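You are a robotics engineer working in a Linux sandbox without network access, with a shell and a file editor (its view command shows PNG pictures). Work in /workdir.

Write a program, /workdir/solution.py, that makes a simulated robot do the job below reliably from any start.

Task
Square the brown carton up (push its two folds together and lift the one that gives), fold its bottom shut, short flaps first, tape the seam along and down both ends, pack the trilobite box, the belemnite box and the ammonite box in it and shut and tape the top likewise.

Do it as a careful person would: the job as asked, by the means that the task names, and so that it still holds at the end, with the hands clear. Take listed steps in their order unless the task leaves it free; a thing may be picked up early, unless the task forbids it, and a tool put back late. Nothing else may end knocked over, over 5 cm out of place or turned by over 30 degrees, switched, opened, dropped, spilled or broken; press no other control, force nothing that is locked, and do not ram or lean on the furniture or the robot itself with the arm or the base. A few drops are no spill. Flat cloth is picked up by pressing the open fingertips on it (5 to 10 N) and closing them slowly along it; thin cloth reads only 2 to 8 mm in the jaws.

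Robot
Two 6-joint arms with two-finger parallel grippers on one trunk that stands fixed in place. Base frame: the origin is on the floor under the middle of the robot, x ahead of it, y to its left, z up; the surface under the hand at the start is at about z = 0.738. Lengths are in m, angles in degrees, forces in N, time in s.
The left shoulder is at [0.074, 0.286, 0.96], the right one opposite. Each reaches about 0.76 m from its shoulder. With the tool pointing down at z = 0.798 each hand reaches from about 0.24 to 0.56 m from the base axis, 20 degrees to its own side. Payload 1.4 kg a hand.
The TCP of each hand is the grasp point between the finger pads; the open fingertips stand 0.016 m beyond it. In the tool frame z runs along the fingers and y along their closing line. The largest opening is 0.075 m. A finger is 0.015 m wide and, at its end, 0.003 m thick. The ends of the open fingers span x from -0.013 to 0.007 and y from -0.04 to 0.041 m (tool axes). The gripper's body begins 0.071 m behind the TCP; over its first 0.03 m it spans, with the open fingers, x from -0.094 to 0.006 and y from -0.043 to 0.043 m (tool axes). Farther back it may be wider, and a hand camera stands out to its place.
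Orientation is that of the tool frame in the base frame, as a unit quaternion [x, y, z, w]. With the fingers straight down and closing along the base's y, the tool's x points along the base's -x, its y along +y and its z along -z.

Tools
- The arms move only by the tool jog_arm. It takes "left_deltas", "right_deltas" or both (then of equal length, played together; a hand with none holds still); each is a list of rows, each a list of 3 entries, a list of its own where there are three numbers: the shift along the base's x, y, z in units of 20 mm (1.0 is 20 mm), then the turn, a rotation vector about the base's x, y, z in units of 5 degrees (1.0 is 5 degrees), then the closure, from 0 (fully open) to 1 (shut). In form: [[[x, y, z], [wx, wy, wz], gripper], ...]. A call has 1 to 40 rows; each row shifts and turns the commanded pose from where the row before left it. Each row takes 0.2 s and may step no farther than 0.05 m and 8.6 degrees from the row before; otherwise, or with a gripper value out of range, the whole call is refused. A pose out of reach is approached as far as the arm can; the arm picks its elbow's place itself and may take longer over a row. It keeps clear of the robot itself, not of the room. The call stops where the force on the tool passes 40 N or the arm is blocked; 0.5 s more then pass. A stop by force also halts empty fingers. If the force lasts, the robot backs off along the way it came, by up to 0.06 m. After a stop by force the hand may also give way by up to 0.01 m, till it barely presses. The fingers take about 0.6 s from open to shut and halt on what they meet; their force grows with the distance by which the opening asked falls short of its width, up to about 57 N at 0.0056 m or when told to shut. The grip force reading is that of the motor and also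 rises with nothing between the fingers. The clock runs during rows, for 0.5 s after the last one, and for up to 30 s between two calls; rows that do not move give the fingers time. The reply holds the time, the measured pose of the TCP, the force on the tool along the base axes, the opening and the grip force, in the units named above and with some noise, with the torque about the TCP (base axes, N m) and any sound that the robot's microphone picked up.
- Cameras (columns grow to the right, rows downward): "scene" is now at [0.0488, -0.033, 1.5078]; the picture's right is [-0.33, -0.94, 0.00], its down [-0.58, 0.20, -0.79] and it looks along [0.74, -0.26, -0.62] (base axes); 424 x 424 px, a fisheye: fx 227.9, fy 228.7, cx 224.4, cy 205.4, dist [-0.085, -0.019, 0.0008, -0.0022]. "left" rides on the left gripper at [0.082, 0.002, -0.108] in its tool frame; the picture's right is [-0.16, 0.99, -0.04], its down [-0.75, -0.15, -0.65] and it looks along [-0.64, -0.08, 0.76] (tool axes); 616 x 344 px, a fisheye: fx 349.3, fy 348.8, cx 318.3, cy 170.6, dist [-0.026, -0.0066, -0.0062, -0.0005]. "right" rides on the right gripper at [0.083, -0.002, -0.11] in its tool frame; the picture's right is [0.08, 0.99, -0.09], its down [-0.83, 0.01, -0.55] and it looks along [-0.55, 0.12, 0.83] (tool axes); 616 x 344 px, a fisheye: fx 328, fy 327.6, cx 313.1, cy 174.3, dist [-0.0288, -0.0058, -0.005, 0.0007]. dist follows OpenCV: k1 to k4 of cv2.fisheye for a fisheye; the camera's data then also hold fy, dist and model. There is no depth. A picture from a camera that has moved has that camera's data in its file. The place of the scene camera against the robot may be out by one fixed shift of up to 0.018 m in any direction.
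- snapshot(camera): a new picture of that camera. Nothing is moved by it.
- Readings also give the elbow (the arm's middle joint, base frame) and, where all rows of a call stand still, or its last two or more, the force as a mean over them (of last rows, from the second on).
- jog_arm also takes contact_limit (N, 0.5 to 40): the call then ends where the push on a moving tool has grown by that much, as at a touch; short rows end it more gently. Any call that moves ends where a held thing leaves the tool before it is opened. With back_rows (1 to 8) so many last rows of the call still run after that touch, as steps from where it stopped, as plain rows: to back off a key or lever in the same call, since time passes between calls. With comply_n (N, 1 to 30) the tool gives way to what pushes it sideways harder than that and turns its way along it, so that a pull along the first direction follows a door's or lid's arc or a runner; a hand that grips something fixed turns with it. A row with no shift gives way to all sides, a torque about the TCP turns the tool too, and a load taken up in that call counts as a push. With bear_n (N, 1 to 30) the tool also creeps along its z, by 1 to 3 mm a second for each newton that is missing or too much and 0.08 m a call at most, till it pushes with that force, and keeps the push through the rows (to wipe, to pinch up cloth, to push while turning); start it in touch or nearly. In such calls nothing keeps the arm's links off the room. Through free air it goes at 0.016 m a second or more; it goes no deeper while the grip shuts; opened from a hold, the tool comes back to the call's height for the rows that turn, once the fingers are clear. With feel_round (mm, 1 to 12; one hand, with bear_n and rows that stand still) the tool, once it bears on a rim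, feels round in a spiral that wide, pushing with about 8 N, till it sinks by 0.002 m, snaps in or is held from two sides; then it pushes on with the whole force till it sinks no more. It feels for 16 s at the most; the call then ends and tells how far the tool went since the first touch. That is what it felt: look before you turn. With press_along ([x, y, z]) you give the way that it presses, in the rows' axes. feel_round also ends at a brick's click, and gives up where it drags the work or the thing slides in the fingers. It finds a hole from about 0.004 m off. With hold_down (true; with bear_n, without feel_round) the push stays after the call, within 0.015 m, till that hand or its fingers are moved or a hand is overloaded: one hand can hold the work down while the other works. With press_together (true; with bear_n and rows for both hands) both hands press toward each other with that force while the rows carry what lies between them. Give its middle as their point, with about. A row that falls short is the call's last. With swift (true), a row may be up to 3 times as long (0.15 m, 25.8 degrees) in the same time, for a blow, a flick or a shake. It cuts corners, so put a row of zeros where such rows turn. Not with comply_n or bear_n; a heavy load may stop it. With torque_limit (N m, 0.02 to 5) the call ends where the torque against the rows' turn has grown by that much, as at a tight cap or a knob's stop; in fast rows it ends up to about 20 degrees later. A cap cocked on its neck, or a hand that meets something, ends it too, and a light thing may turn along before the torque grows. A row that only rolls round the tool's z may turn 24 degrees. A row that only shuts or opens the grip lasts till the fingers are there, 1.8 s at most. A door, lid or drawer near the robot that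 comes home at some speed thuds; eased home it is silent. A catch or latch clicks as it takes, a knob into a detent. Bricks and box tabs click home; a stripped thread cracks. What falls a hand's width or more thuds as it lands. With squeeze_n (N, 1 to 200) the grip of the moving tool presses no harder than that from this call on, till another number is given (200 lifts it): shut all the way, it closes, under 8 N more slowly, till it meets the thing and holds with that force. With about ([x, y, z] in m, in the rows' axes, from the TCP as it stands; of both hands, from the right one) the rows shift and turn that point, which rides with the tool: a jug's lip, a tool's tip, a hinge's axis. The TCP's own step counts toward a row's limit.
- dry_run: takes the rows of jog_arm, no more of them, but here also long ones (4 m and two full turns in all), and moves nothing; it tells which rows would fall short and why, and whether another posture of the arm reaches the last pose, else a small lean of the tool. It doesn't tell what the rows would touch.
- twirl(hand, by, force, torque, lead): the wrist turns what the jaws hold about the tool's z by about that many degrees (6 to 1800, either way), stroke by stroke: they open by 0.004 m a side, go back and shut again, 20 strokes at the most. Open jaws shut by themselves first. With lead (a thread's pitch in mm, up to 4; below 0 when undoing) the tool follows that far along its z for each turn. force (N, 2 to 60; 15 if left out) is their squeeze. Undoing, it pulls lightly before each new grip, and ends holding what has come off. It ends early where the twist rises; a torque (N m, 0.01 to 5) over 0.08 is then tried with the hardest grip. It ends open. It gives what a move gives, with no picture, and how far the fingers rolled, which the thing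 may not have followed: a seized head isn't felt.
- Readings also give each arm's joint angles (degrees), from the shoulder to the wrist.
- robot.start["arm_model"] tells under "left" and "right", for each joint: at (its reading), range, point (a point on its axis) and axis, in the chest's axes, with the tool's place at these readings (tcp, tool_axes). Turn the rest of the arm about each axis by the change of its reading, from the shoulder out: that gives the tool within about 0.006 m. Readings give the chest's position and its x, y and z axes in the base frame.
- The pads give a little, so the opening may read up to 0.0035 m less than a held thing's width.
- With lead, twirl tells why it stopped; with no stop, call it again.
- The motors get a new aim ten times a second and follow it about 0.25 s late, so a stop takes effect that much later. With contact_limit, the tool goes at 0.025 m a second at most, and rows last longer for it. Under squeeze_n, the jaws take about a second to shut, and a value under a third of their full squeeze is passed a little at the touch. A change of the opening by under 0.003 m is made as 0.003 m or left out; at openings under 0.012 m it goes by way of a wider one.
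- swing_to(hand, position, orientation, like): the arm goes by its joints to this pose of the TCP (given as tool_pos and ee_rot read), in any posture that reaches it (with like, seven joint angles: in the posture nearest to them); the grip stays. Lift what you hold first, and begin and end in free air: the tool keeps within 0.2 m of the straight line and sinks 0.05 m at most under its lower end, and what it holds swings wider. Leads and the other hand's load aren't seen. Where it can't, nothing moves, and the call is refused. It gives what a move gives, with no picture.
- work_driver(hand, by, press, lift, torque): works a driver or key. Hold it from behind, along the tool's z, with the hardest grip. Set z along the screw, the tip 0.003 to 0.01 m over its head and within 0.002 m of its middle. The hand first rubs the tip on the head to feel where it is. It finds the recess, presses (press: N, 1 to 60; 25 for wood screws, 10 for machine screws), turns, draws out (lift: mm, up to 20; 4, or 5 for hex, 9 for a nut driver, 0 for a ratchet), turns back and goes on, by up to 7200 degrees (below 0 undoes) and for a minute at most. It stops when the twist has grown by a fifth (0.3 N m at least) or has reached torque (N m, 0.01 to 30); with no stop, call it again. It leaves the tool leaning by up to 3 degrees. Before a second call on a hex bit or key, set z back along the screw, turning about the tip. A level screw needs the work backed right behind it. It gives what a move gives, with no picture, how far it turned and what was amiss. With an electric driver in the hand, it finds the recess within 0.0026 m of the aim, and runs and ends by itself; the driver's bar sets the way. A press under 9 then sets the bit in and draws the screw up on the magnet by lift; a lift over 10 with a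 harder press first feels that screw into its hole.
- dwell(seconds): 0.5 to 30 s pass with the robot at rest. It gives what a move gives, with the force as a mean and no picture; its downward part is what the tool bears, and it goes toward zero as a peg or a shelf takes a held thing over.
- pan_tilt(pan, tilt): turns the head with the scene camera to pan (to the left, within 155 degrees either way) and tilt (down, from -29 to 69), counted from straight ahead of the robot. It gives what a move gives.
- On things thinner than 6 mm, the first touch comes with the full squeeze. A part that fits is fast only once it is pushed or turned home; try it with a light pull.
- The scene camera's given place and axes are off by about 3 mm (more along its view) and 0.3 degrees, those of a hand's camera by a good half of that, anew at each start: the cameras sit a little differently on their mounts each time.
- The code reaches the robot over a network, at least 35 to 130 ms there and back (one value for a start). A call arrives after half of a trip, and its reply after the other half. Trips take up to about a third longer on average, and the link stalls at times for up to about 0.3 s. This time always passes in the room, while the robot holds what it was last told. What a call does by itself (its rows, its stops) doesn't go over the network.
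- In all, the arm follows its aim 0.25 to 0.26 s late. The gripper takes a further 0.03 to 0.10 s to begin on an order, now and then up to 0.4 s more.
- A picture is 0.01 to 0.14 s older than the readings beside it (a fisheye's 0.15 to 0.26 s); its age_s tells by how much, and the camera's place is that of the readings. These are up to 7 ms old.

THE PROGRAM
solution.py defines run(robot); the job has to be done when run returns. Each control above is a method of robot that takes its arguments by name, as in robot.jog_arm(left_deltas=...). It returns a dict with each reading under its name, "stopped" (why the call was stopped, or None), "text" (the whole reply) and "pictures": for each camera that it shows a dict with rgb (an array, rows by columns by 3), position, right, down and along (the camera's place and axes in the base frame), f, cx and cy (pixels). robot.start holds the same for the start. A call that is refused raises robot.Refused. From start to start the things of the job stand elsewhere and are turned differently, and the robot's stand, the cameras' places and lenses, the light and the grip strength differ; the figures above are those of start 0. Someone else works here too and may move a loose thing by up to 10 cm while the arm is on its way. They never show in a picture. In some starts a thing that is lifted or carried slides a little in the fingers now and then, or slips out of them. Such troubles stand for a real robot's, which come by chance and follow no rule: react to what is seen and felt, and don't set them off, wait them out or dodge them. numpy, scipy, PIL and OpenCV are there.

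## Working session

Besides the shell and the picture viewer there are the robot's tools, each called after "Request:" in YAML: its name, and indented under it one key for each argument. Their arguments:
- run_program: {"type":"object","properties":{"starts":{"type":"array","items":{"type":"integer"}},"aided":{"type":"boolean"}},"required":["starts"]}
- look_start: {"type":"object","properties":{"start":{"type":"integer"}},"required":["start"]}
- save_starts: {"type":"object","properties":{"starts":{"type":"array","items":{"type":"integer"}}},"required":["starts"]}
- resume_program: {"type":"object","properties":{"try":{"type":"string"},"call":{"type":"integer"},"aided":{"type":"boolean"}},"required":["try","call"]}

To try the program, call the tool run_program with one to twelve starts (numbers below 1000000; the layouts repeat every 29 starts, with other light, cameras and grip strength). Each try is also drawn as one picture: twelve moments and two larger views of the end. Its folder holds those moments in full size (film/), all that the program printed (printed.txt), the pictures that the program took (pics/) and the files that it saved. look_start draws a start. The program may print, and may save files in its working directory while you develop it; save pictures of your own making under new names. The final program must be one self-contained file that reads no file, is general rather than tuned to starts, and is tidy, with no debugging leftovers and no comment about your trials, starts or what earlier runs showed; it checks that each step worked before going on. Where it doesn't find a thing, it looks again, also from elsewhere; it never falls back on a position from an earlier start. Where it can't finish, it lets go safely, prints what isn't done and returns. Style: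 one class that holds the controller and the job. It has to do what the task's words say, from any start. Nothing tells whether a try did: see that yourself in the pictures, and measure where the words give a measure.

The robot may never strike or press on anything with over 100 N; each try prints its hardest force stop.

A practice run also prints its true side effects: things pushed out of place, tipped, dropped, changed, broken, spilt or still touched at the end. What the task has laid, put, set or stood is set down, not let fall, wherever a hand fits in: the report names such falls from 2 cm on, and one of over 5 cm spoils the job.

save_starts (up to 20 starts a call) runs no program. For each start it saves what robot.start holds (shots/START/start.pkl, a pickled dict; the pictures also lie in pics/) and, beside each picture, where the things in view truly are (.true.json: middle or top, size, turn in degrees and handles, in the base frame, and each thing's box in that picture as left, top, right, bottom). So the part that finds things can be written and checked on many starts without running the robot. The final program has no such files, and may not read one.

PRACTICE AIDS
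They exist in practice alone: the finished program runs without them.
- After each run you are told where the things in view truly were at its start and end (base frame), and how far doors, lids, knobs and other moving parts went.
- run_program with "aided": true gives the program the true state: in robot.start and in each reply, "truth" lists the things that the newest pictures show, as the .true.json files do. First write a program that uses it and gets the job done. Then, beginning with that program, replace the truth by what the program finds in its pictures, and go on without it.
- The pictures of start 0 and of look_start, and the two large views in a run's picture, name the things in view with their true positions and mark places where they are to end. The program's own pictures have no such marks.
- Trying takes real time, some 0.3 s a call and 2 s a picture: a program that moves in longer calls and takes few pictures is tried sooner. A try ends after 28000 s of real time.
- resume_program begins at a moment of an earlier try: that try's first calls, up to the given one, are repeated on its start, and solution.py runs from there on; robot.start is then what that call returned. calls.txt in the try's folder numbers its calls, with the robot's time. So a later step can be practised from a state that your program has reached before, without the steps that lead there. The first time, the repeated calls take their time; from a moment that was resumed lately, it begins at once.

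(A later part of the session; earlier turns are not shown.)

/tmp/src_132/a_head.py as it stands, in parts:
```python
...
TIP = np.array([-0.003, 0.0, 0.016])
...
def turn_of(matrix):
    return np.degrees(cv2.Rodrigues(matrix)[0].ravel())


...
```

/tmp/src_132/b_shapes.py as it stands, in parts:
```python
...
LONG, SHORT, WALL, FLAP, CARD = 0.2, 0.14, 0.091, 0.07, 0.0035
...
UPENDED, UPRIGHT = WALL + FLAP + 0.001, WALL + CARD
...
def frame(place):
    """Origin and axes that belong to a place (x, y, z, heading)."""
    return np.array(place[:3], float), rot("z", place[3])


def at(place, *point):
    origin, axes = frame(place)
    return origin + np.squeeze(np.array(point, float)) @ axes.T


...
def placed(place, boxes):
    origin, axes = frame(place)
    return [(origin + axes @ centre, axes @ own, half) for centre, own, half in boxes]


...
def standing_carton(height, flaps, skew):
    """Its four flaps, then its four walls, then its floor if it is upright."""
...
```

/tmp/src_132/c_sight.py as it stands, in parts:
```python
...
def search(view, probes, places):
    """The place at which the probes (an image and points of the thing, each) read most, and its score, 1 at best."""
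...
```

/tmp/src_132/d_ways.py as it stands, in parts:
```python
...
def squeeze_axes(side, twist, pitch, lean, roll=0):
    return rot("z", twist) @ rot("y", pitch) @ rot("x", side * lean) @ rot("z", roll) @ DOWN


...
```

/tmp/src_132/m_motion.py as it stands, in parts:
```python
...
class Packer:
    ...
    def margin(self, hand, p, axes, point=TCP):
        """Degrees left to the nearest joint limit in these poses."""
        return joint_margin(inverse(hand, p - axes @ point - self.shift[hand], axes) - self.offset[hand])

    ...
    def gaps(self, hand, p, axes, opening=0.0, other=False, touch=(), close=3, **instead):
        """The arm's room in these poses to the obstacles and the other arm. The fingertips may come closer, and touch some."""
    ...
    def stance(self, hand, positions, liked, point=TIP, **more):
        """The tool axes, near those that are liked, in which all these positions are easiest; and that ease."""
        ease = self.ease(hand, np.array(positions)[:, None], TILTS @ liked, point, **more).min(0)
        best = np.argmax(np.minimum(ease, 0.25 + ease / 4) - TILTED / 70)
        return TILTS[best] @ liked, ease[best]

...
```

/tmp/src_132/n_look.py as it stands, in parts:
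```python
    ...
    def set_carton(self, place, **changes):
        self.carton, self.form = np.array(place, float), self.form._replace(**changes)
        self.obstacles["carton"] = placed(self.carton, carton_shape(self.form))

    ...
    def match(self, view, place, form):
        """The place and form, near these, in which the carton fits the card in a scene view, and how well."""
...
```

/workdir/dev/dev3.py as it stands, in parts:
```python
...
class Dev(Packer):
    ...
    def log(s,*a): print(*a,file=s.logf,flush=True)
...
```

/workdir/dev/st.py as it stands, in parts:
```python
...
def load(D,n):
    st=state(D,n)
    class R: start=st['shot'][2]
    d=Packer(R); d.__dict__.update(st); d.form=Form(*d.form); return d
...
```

```bash
cd /workdir && python3 -c "
import cv2,numpy as np,glob
D=glob.glob('runs/134*')[0]
a=cv2.imread(D+'/v194_scene.png')[90:260,170:350]; a=cv2.resize(a,None,fx=3.5,fy=3.5,interpolation=cv2.INTER_CUBIC)
b=cv2.imread(D+'/v195_right.png'); b=cv2.resize(b,None,fx=a.shape[0]/344*.7,fy=a.shape[0]/344*.7); b=np.vstack([b,np.zeros((a.shape[0]-b.shape[0],b.shape[1],3),np.uint8)])
cv2.imwrite('/tmp/a.png',np.clip(np.hstack([a,b])*1.4,0,255).astype(np.uint8))"; grep -E "^(185|191|193) " runs/134*/log.txt | cut -c1-200
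```

```text
185 t360 shut_far r [449,-305,894] e[-6,-6,-5] F[1,1,-9] w0 q[-11,30,85,63,58,-48]  lbf=90 bbf=90 rbf=90
191 t372 bend_long<crease_long l [358,-182,942] e[-8,-4,1] F[1,1,-8] w5 q[47,33,109,-40,57,30]  C=[428,-244,850,20,90] lw=91 fbf=31 ftf=-1 btf=3
193 t375 bend_long l [369,-179,942] e[-17,-8,34] F[4,-1,-10] w18 q[42,49,104,-69,44,71]  C=[428,-246,850,14,90] lw=92 fbf=37 btf=4
```

View /tmp/a.png

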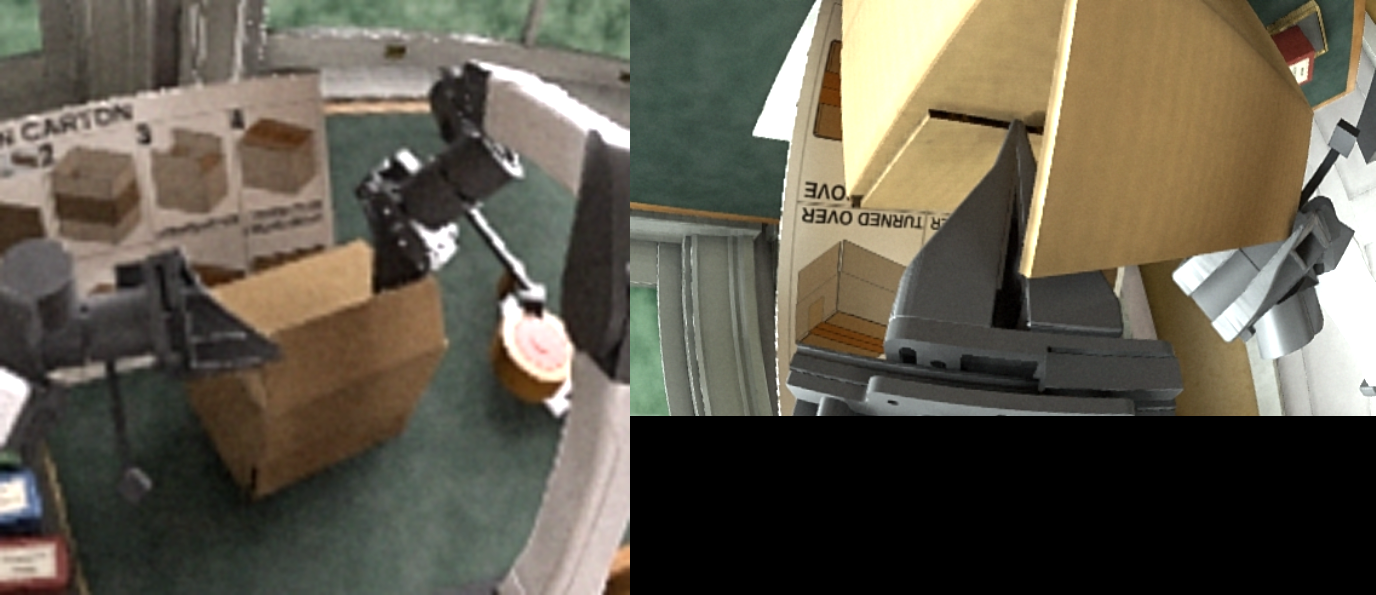

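```bash
cd /workdir && cat src/m_motion.py; cat src/d_ways.py; cat dev/st.py
```

```text
class Trouble(Exception):
    """A step could not be done."""


class Slip(Trouble):
    """A thing has slipped out of the fingers, or is gone from its place."""


class Packer:
    def __init__(self, robot):
        self.robot = robot
        self.reading = robot.start
        self.offset = {hand: np.zeros(6) for hand in SIDE}
        self.shift = {hand: np.zeros(3) for hand in SIDE}
        self.load = {hand: (0.0, TCP) for hand in SIDE}
        self.closure = {hand: 0.0 for hand in SIDE}
        self.cargo = {hand: () for hand in SIDE}
        self.bracket = {hand: np.zeros(3) for hand in SIDE}
        self.obstacles = {"stand": BODY}
        self.sight, self.table, self.brown, self.light = np.zeros(3), 0.74, 0.35, 0.6
        self.form = Form("flat", UPENDED, (0, 0, 0, 0), 0.0)
        self.carton = self.gun = self.green = self.felt = self.bare = self.backdrop = None
        self.spot = self.parking = self.gun_home = None
        self.face, self.doubted, self.boxes, self.taken, self.slots = 1, [], {}, {}, list(SLOTS)
        self.sent, self.goal, self.slack, self.aim, self.barred = {}, {}, {}, {}, []
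        for hand in SIDE:
            self.resync(hand)

    # ------------------------------------------------------------------ motion

    def call(self, name, **arguments):
        reply = getattr(self.robot, name)(**arguments)
        if "left_tool_pos" in reply:
            self.reading = reply
        return reply

    def joints(self, hand):
        return np.delete(np.array(self.reading[hand + "_joint angles"], float), 2)

    def width(self, hand):
        return self.reading[hand + "_grip_width"]

    def torques(self, hand, q, push=TCP, point=TIP):
        """Joint torques from the arm's own weight, and from its load and its push at a point of the tool."""
        p, axes, points, hinges = forward(hand, q)
        centres = np.array([points[1:3].mean(0), points[2:4].mean(0), points[4], points[4] + 0.035 * axes[:, 2],
                            p + axes @ [-0.04, 0, -0.09]])
        weights = np.triu(np.ones((6, 6)))[:, 1:] * [12.8, 9.8, 4.4, 3.4, 7.4]
        own = np.cross(weights @ centres - weights.sum(1)[:, None] * points, -Z)
        weight, centre = self.load[hand]
        outer = np.cross(p + axes @ centre - points, -weight * Z) - np.cross(p + axes @ point - points, push)
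        return (own * hinges).sum(1), (outer * hinges).sum(1)

    def true_pose(self, hand, q):
        p, axes = forward(hand, q + self.offset[hand] + FLEX * sum(self.torques(hand, q)))[:2]
        return p + self.shift[hand], axes

    def pose(self, hand, point=TCP):
        """Where a point of the tool truly is, and the tool's axes."""
        p, axes = self.true_pose(hand, self.joints(hand))
        return p + axes @ point, axes

    def aimed(self, hand, point=TCP):
        p, axes = self.aim[hand][:2]
        return p + axes @ point, axes

    def resync(self, hand):
        self.sent[hand] = np.array(self.reading[hand + "_tool_pos"]), from_quaternion(self.reading[hand + "_ee_rot"])
        self.goal[hand], self.slack[hand] = self.joints(hand), np.zeros(6)
        self.aim[hand] = (*self.pose(hand), np.zeros(3), TIP)

    def recover(self, hand):
        """After a stop the commanded pose isn't known: command the pose in which the hand is."""
        self.resync(hand)
        try:
            self.call("swing_to", hand=hand, position=list(self.reading[hand + "_tool_pos"]),
                      orientation=list(self.reading[hand + "_ee_rot"]), like=list(self.reading[hand + "_joint angles"]))
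        except self.robot.Refused:
            pass

    def margin(self, hand, p, axes, point=TCP):
        """Degrees left to the nearest joint limit in these poses."""
        return joint_margin(inverse(hand, p - axes @ point - self.shift[hand], axes) - self.offset[hand])

    def balls(self, hand, p, axes, opening):
        centres, radii = arm_balls(hand, p - self.shift[hand], axes, opening, self.cargo[hand])
        return centres + self.shift[hand], radii

    def gaps(self, hand, p, axes, opening=0.0, other=False, touch=(), close=3, **instead):
        """The arm's room in these poses to the obstacles and the other arm. The fingertips may come closer, and touch some."""
        centres, radii = self.balls(hand, p, axes, opening)
        worth = np.clip(0.12 / np.linalg.norm(centres - (p + axes @ TIP)[..., None, :], axis=-1), 1, close)
        room = {}
        for name, boxes in {**self.obstacles, **instead}.items():
            if boxes:
                gaps = (np.min([box_distance(centres, box) for box in boxes], 0) - radii) * worth
                room[name] = gaps[..., 8 * (name in touch):].min(-1)
        if other:
            theirs, sizes = self.balls(MATE[hand], *other[:2], self.width(MATE[hand]))
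            apart = (centres ** 2).sum(-1)[..., None] - 2 * centres @ theirs.T + (theirs ** 2).sum(-1)
            room["arm"] = (np.sqrt(np.abs(apart)) - radii[:, None] - sizes).min((-1, -2))
        return room

    def ease(self, hand, p, axes, point=TIP, touch=("table", "carton"), **more):
        """How comfortable poses are: below 0 they can't be taken, at 1 there is room to spare."""
        p = p - axes @ point
        axes = np.broadcast_to(axes, p.shape + (3,))
        ease = np.minimum(self.margin(hand, p, axes) / 15, 1)
        able = ease > -0.5
        if able.any():
            room = np.min(list(self.gaps(hand, p[able], axes[able], touch=touch, **more).values()), 0)
            ease[able] = np.minimum(ease[able], room / 0.025)
        ease[~able] -= 5
        for position, turn in self.barred:
            ease -= 0.4 * (np.linalg.norm(p - position, axis=-1) < 0.09) * ((axes * turn).sum((-1, -2)) > 2.97)
        return ease

    def stance(self, hand, positions, liked, point=TIP, **more):
        """The tool axes, near those that are liked, in which all these positions are easiest; and that ease."""
        ease = self.ease(hand, np.array(positions)[:, None], TILTS @ liked, point, **more).min(0)
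        best = np.argmax(np.minimum(ease, 0.25 + ease / 4) - TILTED / 70)
        return TILTS[best] @ liked, ease[best]

    def reachable(self, hand, p, axes, point):
        """The axes, tilted no more than need be, with which a point of the tool gets to a position."""
        for _ in range(25):
            if self.margin(hand, p, axes, point) > 1.5:
                break
            axes = least(NUDGES @ axes, -self.margin(hand, p, NUDGES @ axes, point))
        return axes

    def wanted_joints(self, hand, aim):
        """The readings that belong to an aim, and how far the motors give under its forces."""
        q = inverse(hand, aim[0] - self.shift[hand], aim[1])
        own, outer = self.torques(hand, q, *aim[2:])
        return q - self.offset[hand] - FLEX * (own + outer), COMPLIANCE * outer

    def bows(self, hand, *ends):
        """Ever wider ways between two poses, by evenly turning joints, as positions and axes."""
        t, top = np.linspace(0, np.pi, 37)[:, None], max(p[2] for p, _ in ends)
        for level, rise, back in BOWS:
            lifted = [np.r_[p[:2], max(p[2], top + level)] for p, _ in ends]
            q0, q1 = (inverse(hand, p - self.shift[hand], end[1]) for p, end in zip(lifted, ends))
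            plain, turns = map(np.array, zip(*[forward(hand, q)[:2] for q in q0 + (q1 - q0) * (1 - np.cos(t)) / 2]))
            bow = plain + self.shift[hand] + np.sin(t) * (rise * Z + back * unit((shoulder(hand) - plain) * [1, 1, 0]))
            path = np.vstack([np.linspace(ends[0][0], bow[0], 5, False), bow, np.linspace(bow[-1], ends[1][0], 6)[1:]])
            turns = np.vstack([[ends[0][1]] * 5, turns, [ends[1][1]] * 5])
            yaw, bend = (inverse(hand, path - self.shift[hand], turns) - self.offset[hand]).T[[0, 3]]
            relief = np.minimum(0.7 * lack(np.max([*bend[[0, -1]], JOINT_HIGH[3] - 10]), bend), 40)
            yield path, rot("z", SIDE[hand] * yaw) @ rot("y", -relief) @ rot("z", -SIDE[hand] * yaw) @ turns

    def route(self, hand, p, axes, other):
        """Aims that lead to a pose in a bow that clears the obstacles."""
        opening, options = max(self.width(hand), (1 - self.closure[hand]) * OPENING), []
        for path, turns in self.bows(hand, self.aim[hand][:2], (p, axes)):
            room = np.array([*self.gaps(hand, path, turns, opening, other, close=1.4).values(),
                             self.margin(hand, path, turns) / 200 + 0.012])
            wanted = np.min([room[:, end, None] + np.linalg.norm(path - path[end], axis=1) / 8 for end in (0, -1)], 0)
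            options.append(((np.minimum(wanted, 0.035) - room).max() + len(options) / 4000, path, turns))
            if options[-1][0] < 0.008:
                break
        _, path, turns = min(options, key=lambda option: option[0])
        q = inverse(hand, path - self.shift[hand], turns)
        spins = [np.linalg.norm(turn_of(b @ a.T)) for a, b in zip(turns, turns[1:])]
        rows = np.max([np.linalg.norm(np.diff(path, axis=0), axis=1) * 175, spins, np.abs(np.diff(q, axis=0)).max(1)], 0)
        rows = np.r_[0, np.cumsum(rows + 1e-6)] / (5 if self.load[hand][0] else 6.7)
        t = np.linspace(0, 1, int(rows[-1]) + 3)[1:]
        q = np.transpose([np.interp((t - np.sin(2 * np.pi * t) / 25) * rows[-1], rows, joint) for joint in q.T])
        return [(p + self.shift[hand], axes, TCP, TIP) for p, axes in (forward(hand, row)[:2] for row in q)]

    def command(self, hand, aim):
        """The pose to send for an aim: past it by what the joints give and by their friction."""
        q, give = self.wanted_joints(hand, aim)
        goal = q - give / max(1, np.abs(give).max() / 18)
        change = goal - self.goal[hand]
        self.slack[hand] += np.minimum(np.abs(change) / 0.25, 1) * (np.sign(change) * FRICTION - self.slack[hand])
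        self.goal[hand], self.aim[hand] = goal, aim
        return forward(hand, np.clip(goal + self.slack[hand], JOINT_LOW, JOINT_HIGH))[:2]

    def play(self, paths, **options):
        """Run the hands' aims together; False if the robot stopped short."""
        rows = {hand: [] for hand in paths}
        for i in range(max(map(len, paths.values()))):
            steps = {}
            for hand, path in paths.items():
                p, axes = self.command(hand, path[min(i, len(path) - 1)])
                steps[hand] = (p - self.sent[hand][0]) / 0.02, turn_of(axes @ self.sent[hand][1].T) / 5
                self.sent[hand] = p, axes
            parts = int(max(max(np.linalg.norm(d) / 2.45, np.linalg.norm(w) / 1.69) for d, w in steps.values())) + 1
            for hand, (d, w) in steps.items():
                rows[hand] += [[(d / parts).tolist(), (w / parts).tolist(), float(self.closure[hand])]] * parts
        for i in range(0, len(rows[hand]), 40):
            reply = self.call("jog_arm", **{hand + "_deltas": rows[hand][i:i + 40] for hand in paths}, **options)
            short = SIDE if reply["stopped"] else paths if any("out of reach" in key for key in reply) else ()
            pressing = {hand: [self.aim[hand]] for hand in short if hand not in paths and self.aim[hand][2].any()}
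            for hand in short:
                self.recover(hand)
            if pressing:
                self.play(pressing)
            for hand, (name, width, _) in self.taken.items():
                if self.width(hand) < 0.6 * width or "left the tool" in str(reply["stopped"]):
                    self.let_go(hand, OPENING)
                    raise Slip(f"the {name} slips out of the fingers")
            if short:
                return False
        return True

    def sweep(self, stops, point=TIP, step=0.03, turn=6.0, **options):
        """Lead a point of each hand's tool straight through its (position, axes[, push]) stops, the hands in step."""
        paths = {hand: [self.aim[hand]] for hand in stops}
        for together in zip(*stops.values()):
            starts = [(p + axes @ point, axes, push) for p, axes, push, _ in (path[-1] for path in paths.values())]
            legs = np.array([[stop[0] - p, turn_of(stop[1] @ axes.T), (stop[2] if len(stop) > 2 else TCP) - push]
                             for stop, (p, axes, push) in zip(together, starts)])
            count = int((np.linalg.norm(legs, axis=-1) / [step, turn, 3]).max() - 1e-6) + 1
            for t in np.arange(1, count + 1) / count:
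                for hand, (p, axes, push), (shift, spin, more) in zip(paths, starts, legs * t):
                    axes = self.reachable(hand, p + shift, turn_by(spin) @ axes, point)
                    paths[hand].append((p + shift - axes @ point, axes, push + more, point))
        return self.play({hand: path[1:] for hand, path in paths.items()}, **options)

    def move(self, hand, *stops, **options):
        return self.sweep({hand: stops}, **options)

    def nudge(self, hand, by, push=TCP, point=TIP, **options):
        p, axes = self.aimed(hand, point)
        return self.move(hand, (p + by, axes, push), point=point, **options)

    def travel(self, goals, point=TIP):
        """Take a point of each hand's tool through free air to a position, with these axes."""
        goals = {hand: (p, self.reachable(hand, p, axes, point)) for hand, (p, axes) in goals.items()}
        shutting = [hand for hand in goals if hand not in self.taken and self.width(hand) > (1.15 - self.closure[hand]) * OPENING]
        if shutting:
            self.play({hand: [self.aim[hand]] for hand in shutting})
        for within in (0.018, 0.03, 0.03):
            paths = {hand: self.route(hand, p - axes @ point, axes, len(goals) == 1 and self.aim[MATE[hand]])
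                     for hand, (p, axes) in goals.items()}
            if self.play(paths) and all(np.linalg.norm(self.miss(hand)) < within for hand in goals):
                return
            for hand in goals:
                self.recover(hand)
                self.nudge(hand, 0.04 * Z)
        self.barred += goals.values()
        raise Trouble("the arm's way is blocked")

    def rest(self, *hands, out=35):
        """Take hands to the side, out of the scene camera's way."""
        self.travel({hand: (shoulder(hand) + rot("z", -out * SIDE[hand]) @ [0.27, 0, 0.03],
                            rot("z", -out * SIDE[hand]) @ rot("y", -15) @ DOWN) for hand in hands})

    def jaws(self, hand, opening, **options):
        self.closure[hand] = float(np.clip(1 - opening / OPENING, 0, 1))
        self.play({hand: [self.aim[hand]]}, **options)

    def miss(self, hand, point=TIP):
        return self.pose(hand, point)[0] - self.aimed(hand, point)[0]

    def settle(self, *hands, point=TIP, within=0.0015, tries=3):
        """Work off what friction leaves between aim and pose, in free air."""
        for _ in range(tries):
            late = [hand for hand in hands if np.linalg.norm(self.miss(hand, point)) > within]
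            if not late:
                return
            for hand in late:
                error = self.wanted_joints(hand, self.aim[hand])[0] - self.joints(hand)
                slack = self.slack[hand]
                onward = np.where(error * slack > 0, slack + error * [1, 1, 1, 0.6, 0.6, 0.6], np.sign(error) * FRICTION * 0.8)
                self.slack[hand] = np.where(np.abs(error) > [0.1, 0.1, 0.12, 0.2, 0.2, 0.4], np.clip(onward, -3, 3), slack)
            self.play({hand: [self.aim[hand]] for hand in late})

# Ways to hold and to press. The best place for the work, which both hands reach well (x, y, heading):
IDEAL = np.array([0.45, -0.2, 0, 10])
# Where the right hand reaches the gun however it is turned.
HANDY = np.array([0.37, -0.57])
# The mix of a tint that tells how warm it is, and how much warmer than card tape is at least.
WARM, TAPED = np.array([1, 0, -1]), 0.18
# Where two fingertips squeeze the carton, by its posture or the height of its rim: half its size along x and y, height, force.
HUGS = {"flat": (0.095, 0.14, 0.011, 4), "lying": (0, LONG / 2 + CARD, 0.03, 3.5),
        UPENDED: (SHORT / 2 + CARD, LONG / 2 + CARD, 0.088, 3.5), UPRIGHT: (SHORT / 2 + CARD, LONG / 2 + CARD, 0.07, 6)}
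# A squeezing hand's twist, pitch, lean and roll, and the share of the carton's turn that it leaves out.
SQUEEZES = np.vstack([grid(range(-45, 46, 15), [0], (27, 38, 50, 62), range(0, 360, 45), (0, 0.5)),
                      grid(range(-30, 31, 30), (-45, -25, 25), (27, 42), range(0, 360, 90), (0, 0.5))])
# The arcs on which two fingertips tip the carton away from the robot or toward it: depth, height and the hands' pitch.
AWAY = np.c_[[-0.025, -0.045, -0.06, -0.025, 0.01, 0.045], [0.11, 0.14, 0.157, 0.146, 0.13, 0.097], [0, 15, 40, 40, 40, 40]]
TOWARD = np.c_[[-0.031, -0.005, 0.015, -0.02, -0.05, -0.08], [0.08, 0.11, 0.127, 0.116, 0.105, 0.085], [40, 25, 0, 0, 0, 0]]
# A grip on the gun is the TCP in the gun's frame, the hand's lean lengthways, its tilt sideways and its roll.
TAPING = np.array([-0.047, HANDLE[1], -0.002, -24, 0, 180])
CARRYING = np.array([[-0.062, HANDLE[1], -0.005, lean, 0, roll] for roll, leans in ((0, (-12, -24, -36)), (180, (-24, -8, 8, 24)))
                     for lean in leans])
# A lying gun that can't be carried is dragged by its handle or from behind its roller.
DRAGGING = np.vstack([grid((-0.075, -0.125), [HANDLE[1]], [0.005], (-56, -40, -24, -8), range(-48, 49, 12), [0]),
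                      grid((-0.075, -0.125), [HANDLE[1]], [0.005], (-24, -8, 8, 20, 32), range(-48, 49, 12), [180]),
                      grid([0.125], [-0.042], [0.018], (-8, 8, 24, 36), (-12, 0, 12), (15, 195))])
# The tool's axes in the gun's frame and the roller in the tool's frame; the gun sags a little in the taping grip.
TAPING_AXES = rot("y", TAPING[3]) @ DOWN @ rot("z", TAPING[5])
NOSE = (ROLLER + [-0.009, 0.003, -0.005] - TAPING[:3]) @ TAPING_AXES
# The way of a hand that raises the end of the gun's handle till it is in line with the fingers: along it, above it, lean.
HOIST = np.array([[-0.105, -0.004, -30], [-0.095, 0.05, -32], [-0.068, 0.1, -35], [-0.03, 0.147, -40], [-0.008, 0.167, -45]])
# The point on the sloping backs of the shut fingers that presses on a flap's edge, and the corner where they end.
BACK, CORNER = np.array([[-0.025, 0, 0.001], [-0.012, 0, 0.016]])
# A hold on a box is the box's place, the hand's tilt sideways, its lean lengthways and how far from the middle it grips.
HOLDS = grid([0], [0], [0], (0, 180), (-24, -12, 0, 12, 24), (-53, -41, -29, -17, -5, 7, 19, 31, 43), (-0.016, 0))
STRAIGHT = (HOLDS[:, 4] == 0) & (HOLDS[:, 5] == -5) & (HOLDS[:, 6] < 0)
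# The boxes go into the carton in a row: how far along it, and with which tilt.
SLOTS = (-0.055, -20), (0.055, 20), (0, 0)


def box_pose(hold, above=0.0):
    turn = rot("z", hold[..., 3]) @ rot("x", hold[..., 4])
    return hold[..., :3] + turn[..., 0] * hold[..., 6:] - 0.015 * turn[..., 2] + above * Z, turn @ rot("y", hold[..., 5]) @ DOWN


def squeeze_axes(side, twist, pitch, lean, roll=0):
    return rot("z", twist) @ rot("y", pitch) @ rot("x", side * lean) @ rot("z", roll) @ DOWN


def least(places, cost):
    return places[np.argmin(cost)]


def lack(value, wanted):
    return np.maximum(wanted - value, 0)


import sys,glob,pickle,os; sys.path[:0]=['/workdir','/workdir/dev']
from solution import *
import solution as S
def tile(ims,cols):
    h=max(i.shape[0] for i in ims); w=max(i.shape[1] for i in ims)
    W=np.zeros((-(-len(ims)//cols)*h,cols*w,3),np.uint8)
    for k,i in enumerate(ims): W[k//cols*h:k//cols*h+i.shape[0],k%cols*w:k%cols*w+i.shape[1]]=np.clip(i,0,255)
    return W
def show(ims,cols): cv2.imwrite('/tmp/a.png',tile(ims,cols)[...,::-1])
def full(D): return D if '/' in D else sorted(glob.glob(f'/workdir/runs/{D}*' if len(D)==3 else f'/workdir/runs/*{D}'))[-1]
def nums(D): return sorted(int(os.path.basename(f)[:-4]) for f in glob.glob(full(D)+'/st/*.pkl'))
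def state(D,n): return pickle.load(open(f'{full(D)}/st/{n}.pkl','rb'))
def load(D,n):
    st=state(D,n)
    class R: start=st['shot'][2]
    d=Packer(R); d.__dict__.update(st); d.form=Form(*d.form); return d
def view(d,st): d.reading=st['shot'][2]; return d.prepare(*st['shot'][:2])
```

```bash
cd /workdir && cat src/b_shapes.py
```

```text
# The things. The carton's x runs along its short walls and its y along its long walls, from the middle of its foot.
LONG, SHORT, WALL, FLAP, CARD = 0.2, 0.14, 0.091, 0.07, 0.0035
TUBE = WALL / 2 + FLAP + 0.001
UPENDED, UPRIGHT = WALL + FLAP + 0.001, WALL + CARD
FLAT = [(0.005 * Z, np.eye(3), np.array([TUBE - 0.001, (LONG + SHORT) / 2 - 0.002, 0.005]))]
FACES = {"left": Y, "right": -Y, "near": -X, "far": X}
CORNERS = np.array([[i, j, k] for i in (-1, 1) for j in (-1, 1) for k in (-1, 1)])
# The gun's x runs from its handle to its roller; z points up from its middle as it lies.
GUN_HEIGHT, GUN_WEIGHT = 0.029, 4.5
HANDLE, ROLL, ROLLER = np.array([[-0.092, -0.0175, 0], [0.034, 0.0075, 0], [0.141, -0.05, 0]])
GUN = [(HANDLE, np.eye(3), np.array([0.062, 0.011, 0.016])),
       (np.array([0.105, -0.037, 0]), rot("z", -10), np.array([0.047, 0.016, 0.025]))] + [
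    (ROLL, rot("z", turn), np.array([0.052, 0.0215, 0.025])) for turn in (0, 45, 90, 135)]
PLATE = [(np.array([0.02, -0.004, -0.027]), np.eye(3), np.array([0.064, 0.03, 0.001])),
         (np.array([0.103, -0.018, -0.027]), rot("z", -42), np.array([0.05, 0.014, 0.001]))]
RED_PARTS = [(HANDLE, np.eye(3), np.array([0.062, 0.01, 0.016]))] + [
    (ROLL + 0.026 * Z, rot("z", turn), np.array([0.0365, 0.0098, 0.0002])) for turn in range(0, 180, 30)]
GUN_BALLS = np.array([[x, -0.0175, 0, 0.017] for x in (-0.138, -0.11, -0.08, -0.05)]
                     + [[0.034 + x, 0.0075 + y, 0, 0.028] for x in (-0.024, 0.024) for y in (-0.024, 0.024)]
                     + [[0.14, y, z, 0.014] for y in (-0.05, -0.025) for z in (-0.014, 0.014)])
# The gun's axes and the height of its middle as it lies on its proper face (1), on the other one (-1), or stands on its rim.
RESTS = {1: (np.eye(3), GUN_HEIGHT), -1: (rot("x", 180), GUN_HEIGHT), 2: (rot("y", -6) @ rot("x", 90), 0.046),
         3: (rot("y", 142) @ rot("x", 90), 0.082), 4: (rot("y", 201) @ rot("x", 90), 0.05)}
LEAFLET = [(np.array([0.1, 0, 0.095]), rot("y", 18), np.array([0.065, 0.21, 0.15]))]
BOARD = [(0.007 * Z, np.eye(3), np.array([0.062, 0.14, 0.007]))]
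TABLE = [(np.array([0.65, -0.2, -0.05]), np.eye(3), np.array([0.5, 1, 0.05]))]
# A box's place is the middle of its lid.
BOX_HEIGHT, BOARD_HEIGHT, BOX_WEIGHT = 0.036, 0.008, 1.1
BOX = [(-BOX_HEIGHT / 2 * Z, np.eye(3), np.array([0.04, 0.025, BOX_HEIGHT / 2]))]
BOX_RESTS = np.array([[0.04, 0.025, 0.018], [0.04, 0.018, 0.025], [0.025, 0.018, 0.04]])
# The tints of the lids against their labels; and the mixes of tints against the felt that tell their paints, with their ranges.
SPECIMENS = {"trilobite": [-0.12, -0.02, 0.14], "belemnite": [-0.055, 0.1, -0.045], "ammonite": [0.26, -0.12, -0.14]}
PAINTS = {"trilobite": ([-1, 0, 1], 0.1, 0.3), "belemnite": ([-0.47, 1.03, -0.47], 0.04, 0.1),
          "ammonite": ([0.65, -1, 0.35], 0.2, 0.34)}
# Inside the carton, the mixes of tints against its walls that pass 1 for these paints alone.
SHADED = {"trilobite": [-0.7, -1.4, 2.1], "belemnite": [-3.5, 5.7, -2.2], "ammonite": [3, -4.6, 1.6]}


def gun_shape(place, face, parts=GUN):
    turn, height = RESTS[face]
    return placed(place, [(turn @ centre + height * Z, turn @ axes, half) for centre, axes, half in parts])


def frame(place):
    """Origin and axes that belong to a place (x, y, z, heading)."""
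    return np.array(place[:3], float), rot("z", place[3])


def at(place, *point):
    origin, axes = frame(place)
    return origin + np.squeeze(np.array(point, float)) @ axes.T


def at_all(places, points):
    return places[:, None, :3] + points @ rot("z", -places[:, 3])


def placed(place, boxes):
    origin, axes = frame(place)
    return [(origin + axes @ centre, axes @ own, half) for centre, own, half in boxes]


def slab(start, end, across, half_width, half_thickness=0.002):
    along = unit(end - start)
    return ((start + end) / 2, np.stack([across, along, np.cross(across, along)], 1),
            np.array([half_width, np.linalg.norm(end - start) / 2, half_thickness]))


def folds(angle):
    """The folds of the lying carton, opened so far: lower left, lower right, upper right, upper left."""
    lower = np.array([[0, LONG / 2, CARD], [0, -LONG / 2, CARD]])
    return np.vstack([lower, lower[::-1] + SHORT * rot("x", -angle) @ -Y])


def lying_carton(angle, height):
    """Its four sides, with the open end toward the robot; the rim would stand at this height."""
    corners = folds(angle) + (height - UPENDED) / 2 * X
    return [slab(corners[i - 1], corners[i], X, (height + FLAP) / 2, CARD) for i in range(4)]


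def wall(face, skew):
    """The middle of a wall's foot and its outward normal, where the short walls are so far from square."""
    normal, turn = FACES[face], rot("z", skew)
    return (turn @ normal * SHORT / 2, normal) if normal[0] else (normal * LONG / 2, turn @ normal)


def flap_point(height, skew, face, angle, radius, out):
    """A point of an upper flap, bent in so far, of the standing carton with its rim at this height."""
    (foot, normal), c, s = wall(face, skew), np.cos(np.radians(angle)), np.sin(np.radians(angle))
    return foot + (height - CARD * abs(FACES[face][1])) * Z + radius * (c * Z - s * normal) + out * (c * normal + s * Z)


def standing_carton(height, flaps, skew):
    """Its four flaps, then its four walls, then its floor if it is upright."""
    tops, walls = [], []
    for face, angle in zip(FACES, flaps):
        across, half = np.cross(Z, wall(face, skew)[1]), (LONG if FACES[face][0] else SHORT) / 2
        tops.append(slab(*(flap_point(height, skew, face, angle, r, CARD / 2) for r in (0, FLAP)), across, half - 0.004))
        hinge = flap_point(height, skew, face, 0, 0, CARD / 2)
        walls.append(slab(hinge * [1, 1, 0], hinge, across, half))
    return tops + walls + [(CARD * Z, np.eye(3), np.array([SHORT / 2, LONG / 2, CARD]))] * (height == UPRIGHT)


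# Flat, lying or standing; the height of the upper rim when it stands; the angles of the upper flaps; how far from square.
Form = namedtuple("Form", "posture rim flaps skew")


def shears(form):
    """Whether the opened carton has no folded flaps yet that keep it square."""
    return form.posture != "flat" and form.rim == UPENDED and min(form.flaps[:2]) < 45


def carton_shape(form):
    if form.posture == "standing":
        return standing_carton(form.rim, form.flaps, form.skew)
    return FLAT if form.posture == "flat" else lying_carton(90 + form.skew, form.rim)


def flat_outline():
    """Points on the outline of the flat carton's upper face, from its middle, and the outward normal at each."""
    middle, end = LONG / 2 - SHORT, -LONG / 2 - SHORT
    edges = [([-0.036, LONG / 2], [0.036, LONG / 2], Y), ([-0.039, end], [0.039, end], -Y)]
    for k in (-1, 1):
        edges += [([0.055 * k, LONG / 2 - CARD], [0.105 * k, LONG / 2 - CARD], Y),
                  ([0.055 * k, end + CARD], [0.108 * k, end + CARD], -Y),
                  ([(TUBE - CARD) * k, LONG / 2 - 0.012], [(TUBE - CARD) * k, middle + 0.012], k * X),
                  ([0.055 * k, middle + CARD], [0.105 * k, middle + CARD], -Y),
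                  ([0.055 * k, middle - CARD], [0.105 * k, middle - CARD], Y),
                  ([TUBE * k, middle - 0.012], [TUBE * k, end + 0.012], k * X)]
    runs = [np.linspace(a, b, int(np.hypot(*np.subtract(a, b)) / 0.012) + 1) for a, b, _ in edges]
    points = np.vstack(runs)
    return (np.c_[points, np.interp(points[:, 1], [middle, LONG / 2], [2 * CARD + 0.005, 2 * CARD])] + SHORT / 2 * Y,
            np.vstack([[edge[2]] * len(run) for edge, run in zip(edges, runs)]))


def ring(centre, radius, count=10):
    return centre + radius * rot("z", np.arange(count) * 360 / count)[:, :, 0]


def border(half_x, half_y, z=0.0, count=5):
    steps = np.linspace(-0.85, 0.85, count)
    return np.vstack([grid(steps * half_x, [-half_y, half_y], [z]), grid([-half_x, half_x], steps * half_y, [z])])


def apart(change):
    """About how far a thing's corners move with this change of its place."""
    return np.linalg.norm(np.r_[change[:2], wrap(change[3]) / 700])


CELL = 0.005
MAP = grid(np.arange(170) * CELL + 0.05, np.arange(320) * CELL - 1.05, [0]).reshape(170, 320, 3)
```

```bash
cd /workdir && grep -n "TILTS\|TILTED" src/a_head.py; cat > /tmp/t1.py <<'E'
from st import *
d=load('133_start500063',168)
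def sweep(angles): return [placed(d.carton, standing_carton(d.form.rim,[90,90,a,90],0)[2:3])[0] for a in angles]
for rim in (UPENDED,UPRIGHT):
  for x,y in((.41,-.25),(.43,-.2),(.47,-.2),(.47,-.25),(.50,-.17)):
    row=[]
    for h in (-5,5,12,19,26,33):
        d.set_carton(np.array([x,y,d.table,h]),rim=rim)
        press=at(d.carton,0.026,-0.06,d.form.rim+CARD); o=[]
        for A_ in ([50],[30,45,60]):
            axes,e=d.stance("right",[press,press+.08*Z],frame(d.carton)[1]@squeeze_axes(1,0,-20,28,20),carton=sweep(A_))
            g=d.gaps('right',press-axes@TIP,axes,close=1,carton=sweep(range(0,81,5)))['carton']
            t=np.linalg.norm(turn_of(axes@(frame(d.carton)[1]@squeeze_axes(1,0,-20,28,20)).T))
            o.append('%3.0f t%2.0f m%2.0f'%(g*1e3,t,d.margin('right',press,axes,TIP)))
        row.append('/'.join(o))
    print(x,y,' | '.join(row))
E
cp /tmp/t1.py dev/t_x.py; dev/py dev/t_x.py
```

```text
151:TILTS, TILTED = map(np.array, zip(*[(turn_by(spin), np.linalg.norm(spin)) for spin in grid(*[range(-14, 15, 7)] * 3)]))
0.41 -0.25   9 t 0 m41/  9 t 0 m41 |   9 t 0 m33/  9 t 0 m33 |   9 t 0 m27/  9 t 0 m27 |   7 t 7 m27/  7 t 7 m27 |   7 t10 m27/  4 t 7 m25 |   7 t12 m27/  7 t12 m27
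0.43 -0.2   9 t 0 m46/  9 t 0 m46 |   9 t 0 m38/  9 t 0 m38 |   9 t 0 m32/  9 t 0 m32 |   9 t 0 m25/  9 t 0 m25 |   7 t10 m29/  7 t10 m29 |   7 t12 m29/  7 t12 m29
0.47 -0.2   9 t 0 m43/  9 t 0 m43 |   9 t 0 m34/  9 t 0 m34 |   9 t 0 m27/  9 t 0 m27 |   7 t 7 m26/  6 t10 m31 |   6 t12 m30/  6 t12 m30 |   6 t17 m29/  6 t17 m29
0.47 -0.25   9 t 0 m37/  9 t 0 m37 |   9 t 0 m28/  9 t 0 m28 |   7 t 7 m28/  7 t 7 m28 |   6 t10 m27/  4 t 7 m25 |   6 t12 m26/  3 t10 m25 |   6 t21 m31/  6 t21 m31
0.5 -0.17   9 t 0 m42/  9 t 0 m42 |   9 t 0 m32/  9 t 0 m32 |   7 t 7 m32/  7 t 7 m32 |   6 t10 m28/  4 t 7 m30 |   5 t17 m33/  3 t10 m29 |   6 t21 m29/  6 t21 m29
0.41 -0.25   9 t 0 m52/  9 t 0 m52 |   9 t 0 m47/  9 t 0 m47 |   9 t 0 m41/  9 t 0 m41 |   9 t 0 m35/  9 t 0 m35 |   9 t 0 m28/  9 t 0 m28 |   9 t 0 m22/  9 t 0 m22
0.43 -0.2   9 t 0 m55/  9 t 0 m55 |   9 t 0 m52/  9 t 0 m52 |   9 t 0 m45/  9 t 0 m45 |   9 t 0 m38/  9 t 0 m38 |   9 t 0 m31/  9 t 0 m31 |   9 t 0 m24/  9 t 0 m24
0.47 -0.2   9 t 0 m55/  9 t 0 m55 |   9 t 0 m47/  9 t 0 m47 |   9 t 0 m40/  9 t 0 m40 |   9 t 0 m32/  9 t 0 m32 |   4 t 7 m37/  4 t 7 m37 |   8 t21 m37/  3 t10 m37
0.47 -0.25   9 t 0 m51/  9 t 0 m51 |   9 t 0 m41/  9 t 0 m41 |   9 t 0 m34/  9 t 0 m34 |   9 t 0 m26/  9 t 0 m26 |   7 t10 m33/  7 t10 m33 |   5 t 7 m23/  5 t 7 m23
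0.5 -0.17   9 t 0 m55/  9 t 0 m55 |   5 t10 m56/  3 t 7 m53 |   2 t10 m54/  2 t10 m54 |   3 t20 m53/  2 t21 m58 |   1 t17 m53/ -0 t21 m59 |  -3 t20 m53/ -3 t20 m53
```

```bash
cd /workdir && python3 - <<'E'
import glob,re,numpy as np
rows=[]
for D in sorted(glob.glob('runs/1[23]*_start*')):
    try: L=open(D+'/log.txt').read().splitlines()
    except OSError: continue
    e=None;h=None
    for i,l in enumerate(L):
        m=re.search(r'seen \[(\d+),(-?\d+)\] (-?\d+)',l)
        if m: h=int(m[3]); pos=m[1],m[2]
        m=re.match(r'\d+ t\d+ shut_far<fold_flaps r \S+ e\[(\S+)\] F',l)
        if m: e=eval(m[1])
        m=re.match(r'(\d+) t\d+ bend_long<fold_flaps l \S+ e\[(\S+)\] F\S+ w(\d+)',l)
        if m and e:
            x=e[0]*np.cos(np.radians(h))+e[1]*np.sin(np.radians(h))
            rows.append((eval(m[2])[2],int(m[3]),round(x),e[2],h,pos,D[5:8]+D[-6:],m[1])); e=None
print(len(rows))
for r in sorted(rows)[::-1][:10]: print(r)
a=np.array([r[:5] for r in rows]); print(np.percentile(a,[0,5,25,50,75,95,100],axis=0))
E
```

```text
98
(38, 19, -8, -6, 23, ('424', '-246'), '133500063', '191')
(2, 2, -7, 0, 27, ('447', '-206'), '123500028', '130')
(1, 3, -7, 0, 26, ('464', '-216'), '130500057', '132')
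(0, 3, 12, -2, 12, ('371', '-244'), '123500034', '551')
(0, 3, -5, -2, 10, ('449', '-199'), '133500061', '131')
(0, 3, -6, -1, 28, ('399', '-264'), '123500024', '122')
(0, 3, -6, -1, 10, ('451', '-196'), '120rt2936', '124')
(0, 3, -6, -3, 26, ('454', '-200'), '123500025', '387')
(0, 3, -7, -1, 10, ('454', '-202'), '133500070', '146')
(0, 3, -8, -2, 10, ('459', '-225'), '130500057', '442')
[[ -6.     2.   -13.    -6.    -6.  ]
 [ -5.     2.   -10.    -3.15   4.7 ]
 [ -4.     3.    -9.    -2.     9.  ]
 [ -3.     3.    -8.    -2.    10.  ]
 [ -1.     3.    -7.    -1.    12.  ]
 [  0.     3.    -5.85   0.    26.15]
 [ 38.    19.    12.     1.    30.  ]]
```

```bash
cd /workdir; cat dev/ed.py; diff -r src /tmp/src_132 && echo same; cat src/q_pack.py
```

```text
def sub(f,a,b):
    f=find(f); s=open(f).read(); assert a in s,(f,a); open(f,'w').write(s.replace(a,b))
def between(f,a,b,new):
    f=find(f); s=open(f).read(); i=s.index(a); j=s.index(b,i+1) if b else len(s); open(f,'w').write(s[:i]+new+s[j:])
def find(f):
    import glob; return f if '/' in f else glob.glob(f'/workdir/src/{f}*')[0]
def add(f,new): open(find(f),'a').write(new)
same

    # ------------------------------------------------------------------ the boxes

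    def hold_ease(self, hand, name, holds):
        """The ease of these holds on a box and of lifting it."""
        ease = np.min([self.ease(hand, *box_pose(holds, above),
                                 touch=("table", "board", *self.boxes), opening=0.056, **{name: []})
                       for above in (0, 0.065)], 0)
        return np.minimum(ease, 0.3 + ease / 4) - np.abs(holds[..., 4]) / 70

    def slot(self):
        """The pose in which the next box is set down in the carton."""
        along, tilt = self.slots[0]
        lid = at(self.carton, -0.015, along, 2 * CARD + BOX_HEIGHT + abs(tilt) / 3000)
        return box_pose(np.r_[lid, self.carton[3], tilt, HOLDS[STRAIGHT][0, 5:]])

    def free_places(self, name):
        """Places between the arms where a box can stand, on the felt or within the board's rim."""
        places = grid(np.arange(0.23, 0.55, 0.02), np.arange(-0.14, 0.17, 0.02), [self.table], range(0, 180, 20))
        outline, (middle, axes, half) = CORNERS[1::2] * [0.04, 0.025, 0.01], self.obstacles["board"][0]
        places = np.vstack([places, [[*(middle + along * axes[:, 1])[:2], self.table, heading(axes[:, 0]) + turn]
                                     for along, turn in grid(np.arange(-0.095, 0.1, 0.01), (0, 70, 90, 110))]])
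        within = (half - np.abs((at_all(places, outline) - middle) @ axes))[..., :2].min((1, 2)) > 0.014
        outline = np.vstack([outline, border(0.04, 0.025, 0.01, 3)])
        things, felt = self.room(places, outline, name, "board")
        free = (things > 0.017) & (within | (felt > 0.015) & (self.room(places, outline, name)[0] > 0.018))
        return (places + np.outer(BOX_HEIGHT + BOARD_HEIGHT * within, [0, 0, 1, 0]))[free]

    def plan_box(self, name):
        """The hand and its hold for a box; and a hold on the table, if the right hand can't take it as it has to go in."""
        holds = HOLDS + np.r_[self.boxes[name], 0, 0, 0]
        takes = {hand: self.hold_ease(hand, name, holds) for hand in SIDE}
        straight = takes["right"] - 9 * ~STRAIGHT
        options = [(straight.max() + 0.1, "right", holds[straight.argmax()], None)]
        places = self.free_places(name)[:, None] @ np.eye(4, 7)
        if straight.max() > 0.12 or not len(places):
            return options[0]
        onward = self.hold_ease("right", name, places + HOLDS[STRAIGHT]).max(1)
        fair = np.nonzero(onward > onward.max() - 0.3)[0]
        places, onward = (values[fair[::len(fair) // 250 + 1]] for values in (places, onward))
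        for hand in SIDE:
            picks = np.repeat(np.argsort(-takes[hand])[:8], 2)
            puts = places + HOLDS[picks] * [0, 0, 0, 0, 0, 1, 1] + np.arange(len(picks))[:, None] % 2 * [0, 0, 0, 180, 0, 0, 0]
            ease = np.broadcast_arrays(takes[hand][picks], self.hold_ease(hand, name, puts), onward[:, None])
            ease = np.min(ease, 0) + sum(ease) / 20 - np.linalg.norm((places - holds[0])[..., :2], axis=-1) / 4
            where, pick = np.unravel_index(ease.argmax(), ease.shape)
            options.append((ease.max(), hand, holds[picks[pick]], puts[where, pick]))
        return max(options, key=lambda option: option[0])

    def find_box(self, name):
        """Look for a box from the head, with the arms out of the way, and then the carton too."""
        for out, nearer in ((45, 0), (80, 0), (80, 0.07)):
            if nearer:
                self.shove(self.spot - [nearer, 0, 0, 0])
            self.rest(*SIDE, out=out)
            view = self.look()
            self.track(view)
            found = self.spot_boxes(view, np.array([0.45, -0.1, self.table + BOX_HEIGHT]), 0.55, 0.0015)
            for other in set(found) & set(self.boxes):
                lid = found[other]
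                if box_distance(lid[:3] - 0.03 * Z, self.obstacles["board"][0]) < 0:
                    lid[:3] = ground(view, project(view, lid[:3]), lid[2] + BOARD_HEIGHT)
                self.set_box(other, lid)
            around = self.on_table(view, self.places(0.008, [0], IDEAL + [0, 0.1, 0, 0], 0.42))
            place = found[name] if name in found else self.spot_fallen_box(view, name, around)
            if place is not None:
                return self.set_box(name, place)
        raise Trouble(f"the {name} box isn't to be seen")

    def topple(self, name, hand):
        """With the open fingers about its top, tip a box that stands on its end over, to the side with more room."""
        place = self.boxes[name]
        ends = np.array([[*at(place, 0, side, 0)[:2], self.table, place[3] + 90] for side in (-0.06, 0.06)])
        end = least(ends, -np.min(self.room(ends, border(0.04, 0.025, 0.01), name, "board"), 0))
        self.nudge(hand, (end - place)[:3] * [1.1, 1.1, 0], step=0.008)
        self.nudge(hand, 0.04 * Z)
        self.set_box(name, end + [0, 0, BOX_HEIGHT, 0])

    def take_box(self, name, hand, hold, within):
        """Look at a box from close by and pick it up, if it is so near where it was thought; False if that didn't work."""
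        (p, axes), self.closure[hand] = box_pose(hold, 0.065), 0.0
        backs = p - np.linspace(0.08, 0, 5)[:, None] * axes[:, 2] * [1, 1, 0]
        self.travel({hand: (least(backs, lack(self.ease(hand, backs, axes), 0.2)), axes)})
        view = self.look(hand)
        place = self.spot_boxes(view, hold[:3], 0.08, 0.0007).get(name)
        if place is None:
            place = self.spot_fallen_box(view, name, self.places(0.005, [0], hold, 0.06))
        if place is None:
            raise Slip(f"the {name} box is gone")
        place[3] = hold[3] + wrap(place[3] - hold[3], 180)
        self.set_box(name, place)
        if apart(place - hold[:4]) > within:
            return False
        hold, self.closure[hand] = np.r_[place, hold[4:]], 1 - 0.066 / OPENING
        self.move(hand, box_pose(hold, 0.027))
        self.settle(hand, within=0.002, tries=2)
        self.move(hand, box_pose(hold), step=0.01)
        if place[2] > self.table + 0.06:
            self.topple(name, hand)
            return False
        balls = np.c_[at(place, grid([-0.024, 0.024], [-0.009, 0.009], [-0.018])), [0.018] * 4]
        if not self.pick_up(hand, name, (0.03, 0.058), BOX_WEIGHT, balls[:, :3].mean(0), balls, 25):
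            return False
        self.nudge(hand, 0.05 * Z, step=0.015)
        return True

    def stow(self, name):
        """Set the box in the right hand down in the carton; the near flap passes between the hand and its camera."""
        tried = False
        for aside, to_floor in ((0, True), (0, True), (0.008, True), (-0.008, True), (0, False), (0, False)):
            axes = frame(self.carton)[1]
            inward = axes @ [0.007, -0.5 * self.slots[0][0], 0]
            p, own = self.slot()
            self.travel({"right": (p + inward + 0.185 * Z, own)})
            moved = self.track()
            if tried and moved > 0.04:
                break
            if moved > 0.015:
                continue
            (p, own), tried = self.slot(), True
            way = [(p + aside * axes[:, 1] + share * inward + height * Z, own)
                   for share, height in ((1, 0.175), (0.5, 0.11), (0, 0.04))]
            self.move("right", way[0])
            self.settle("right", within=0.003, tries=2)
            self.move("right", *way[1:], step=0.015)
            short = self.pose("right", TIP)[0][2] - way[2][0][2]
            if short < 0.012:
                self.settle("right", within=0.003, tries=2)
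                if self.lower(0.022) and self.lower(0.018) or not to_floor:
                    self.let_go("right", self.width("right") + 0.007)
                    self.move("right", (self.aimed("right", TIP)[0] - 0.025 * own[:, 2], own), *way[1::-1], step=0.02)
                    return
            self.move("right", *way[1::-1], step=0.02)
            if short > 0.05:
                break
        raise Trouble(f"the {name} box doesn't go into the carton")

    def lower(self, by):
        """Lower the right hand; False if it is held up."""
        self.nudge("right", -by * Z, -Z, step=0.008)
        return self.miss("right")[2] < 0.012

    def look_inside(self, name):
        """Look into the carton with the right hand's camera, from several angles: how far along it a box lies, or None."""
        self.track()
        floor, self.closure["right"] = grid(np.arange(-0.055, 0.066, 0.002), np.arange(-0.096, 0.097, 0.002), [0.045]), 0.0
        for along, pitch in ((-0.035, 14), (-0.05, 24), (-0.01, 10)):
            p = at(self.carton, 0, along, UPRIGHT + FLAP + 0.04)
            self.travel({"right": (p, self.stance("right", [p], squeeze_axes(1, self.carton[3] + 90, pitch, 0))[0])})
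            view = self.look("right")
            image = np.dstack([np.log(cv2.GaussianBlur(view["rgb"], (0, 0), 1.5) + 2), view["clear"]])
            inside, walls = (sample(image, project(view, at(self.carton, spots)))
                             for spots in (floor, border(0.066, 0.096, 0.06, 15)))
            card = np.median(walls[walls[:, 3] > walls[:, 3].max() - 0.01], 0)
            painted = ((inside - card)[:, :3] @ SHADED[name] > 1) & (inside[:, 3] > 0.99)
            self.note("inside", painted.mean().item())
            if painted.mean() > 0.018:
                return floor[painted, 1].mean()
        return None

    def pack(self, name):
        """Set a box down in the carton, by way of the table if need be, and see that it is there."""
        self.set_upright()
        self.shove(self.spot, 0.035)
        for attempt in range(14):
            ease, hand, hold, relay = self.plan_box(name)
            for aside in (0.05, 0.09):
                if ease < 0:
                    self.shove(self.choose_spot(hold, np.linalg.norm(self.spot[:2] - hold[:2]) + aside))
                    ease, hand, hold, relay = self.plan_box(name)
            self.rest(MATE[hand])
            with suppress(Slip):
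                if not self.take_box(name, hand, hold, 0.02 + 0.004 * attempt):
                    continue
                if relay is not None:
                    self.put_down(hand, *box_pose(relay), TIP)
                    self.set_box(name, relay[:4])
                    continue
                self.stow(name)
            if hand == "left":
                self.rest(hand)
            along = self.look_inside(name)
            if along is not None:
                self.slots.remove(min(self.slots, key=lambda slot: abs(slot[0] - along)))
                del self.boxes[name]
                return
            self.find_box(name)
        raise Trouble(f"the {name} box can't be packed")

    def peek(self, camera="scene"):
        pass

    def note(self, *what):
        pass

    # ------------------------------------------------------------------ the job

    def steps(self):
        def shutting(side):
            return [(f"folding the {side}", self.fold_flaps), (f"taping the {side} from one end", self.tape_first_end),
                    (f"taping the {side} from the other end", partial(self.tape_end, 90))]

        return [("finding the things", self.survey), ("making room", self.make_room), ("squaring the carton up", self.square_up),
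                ("turning its bottom up", self.upend), *shutting("bottom"),
                ("tipping the carton over", partial(self.tip, AWAY)), ("standing it upright", self.set_upright),
                *[(f"packing the {name} box", partial(self.pack, name)) for name in SPECIMENS],
                *shutting("top"), ("putting the tape gun back", lambda: self.carry_gun(self.gun_home))]

    def withdraw(self):
        """Put back what is held, let go of the carton and take the hands away."""
        for hand in SIDE:
            with suppress(Trouble, self.robot.Refused):
                self.nudge(hand, TCP)
                if hand in self.taken:
                    self.put_down(hand, *self.taken[hand][2])
                else:
                    self.jaws(hand, max(self.width(hand), 0.03))
                    self.nudge(hand, 0.02 * Z - 0.04 * self.aim[hand][1][:, 2])
                self.rest(hand)

    def work(self):
        """Do the steps in turn. After trouble, take the hands away, look again and take the step up anew."""
        steps, troubles = self.steps(), []
        while steps and len(troubles) < 3:
            try:
                if troubles and self.spot is not None:
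                    self.track()
                steps[0][1]()
                steps, troubles = steps[1:], []
            except (Trouble, self.robot.Refused) as trouble:
                troubles.append(trouble)
            if troubles or not steps:
                self.withdraw()
        if steps:
            print(f"Stopped: {troubles[0]}. Not done: {', '.join(name for name, _ in steps)}.")


def run(robot):
    Packer(robot).work()
```

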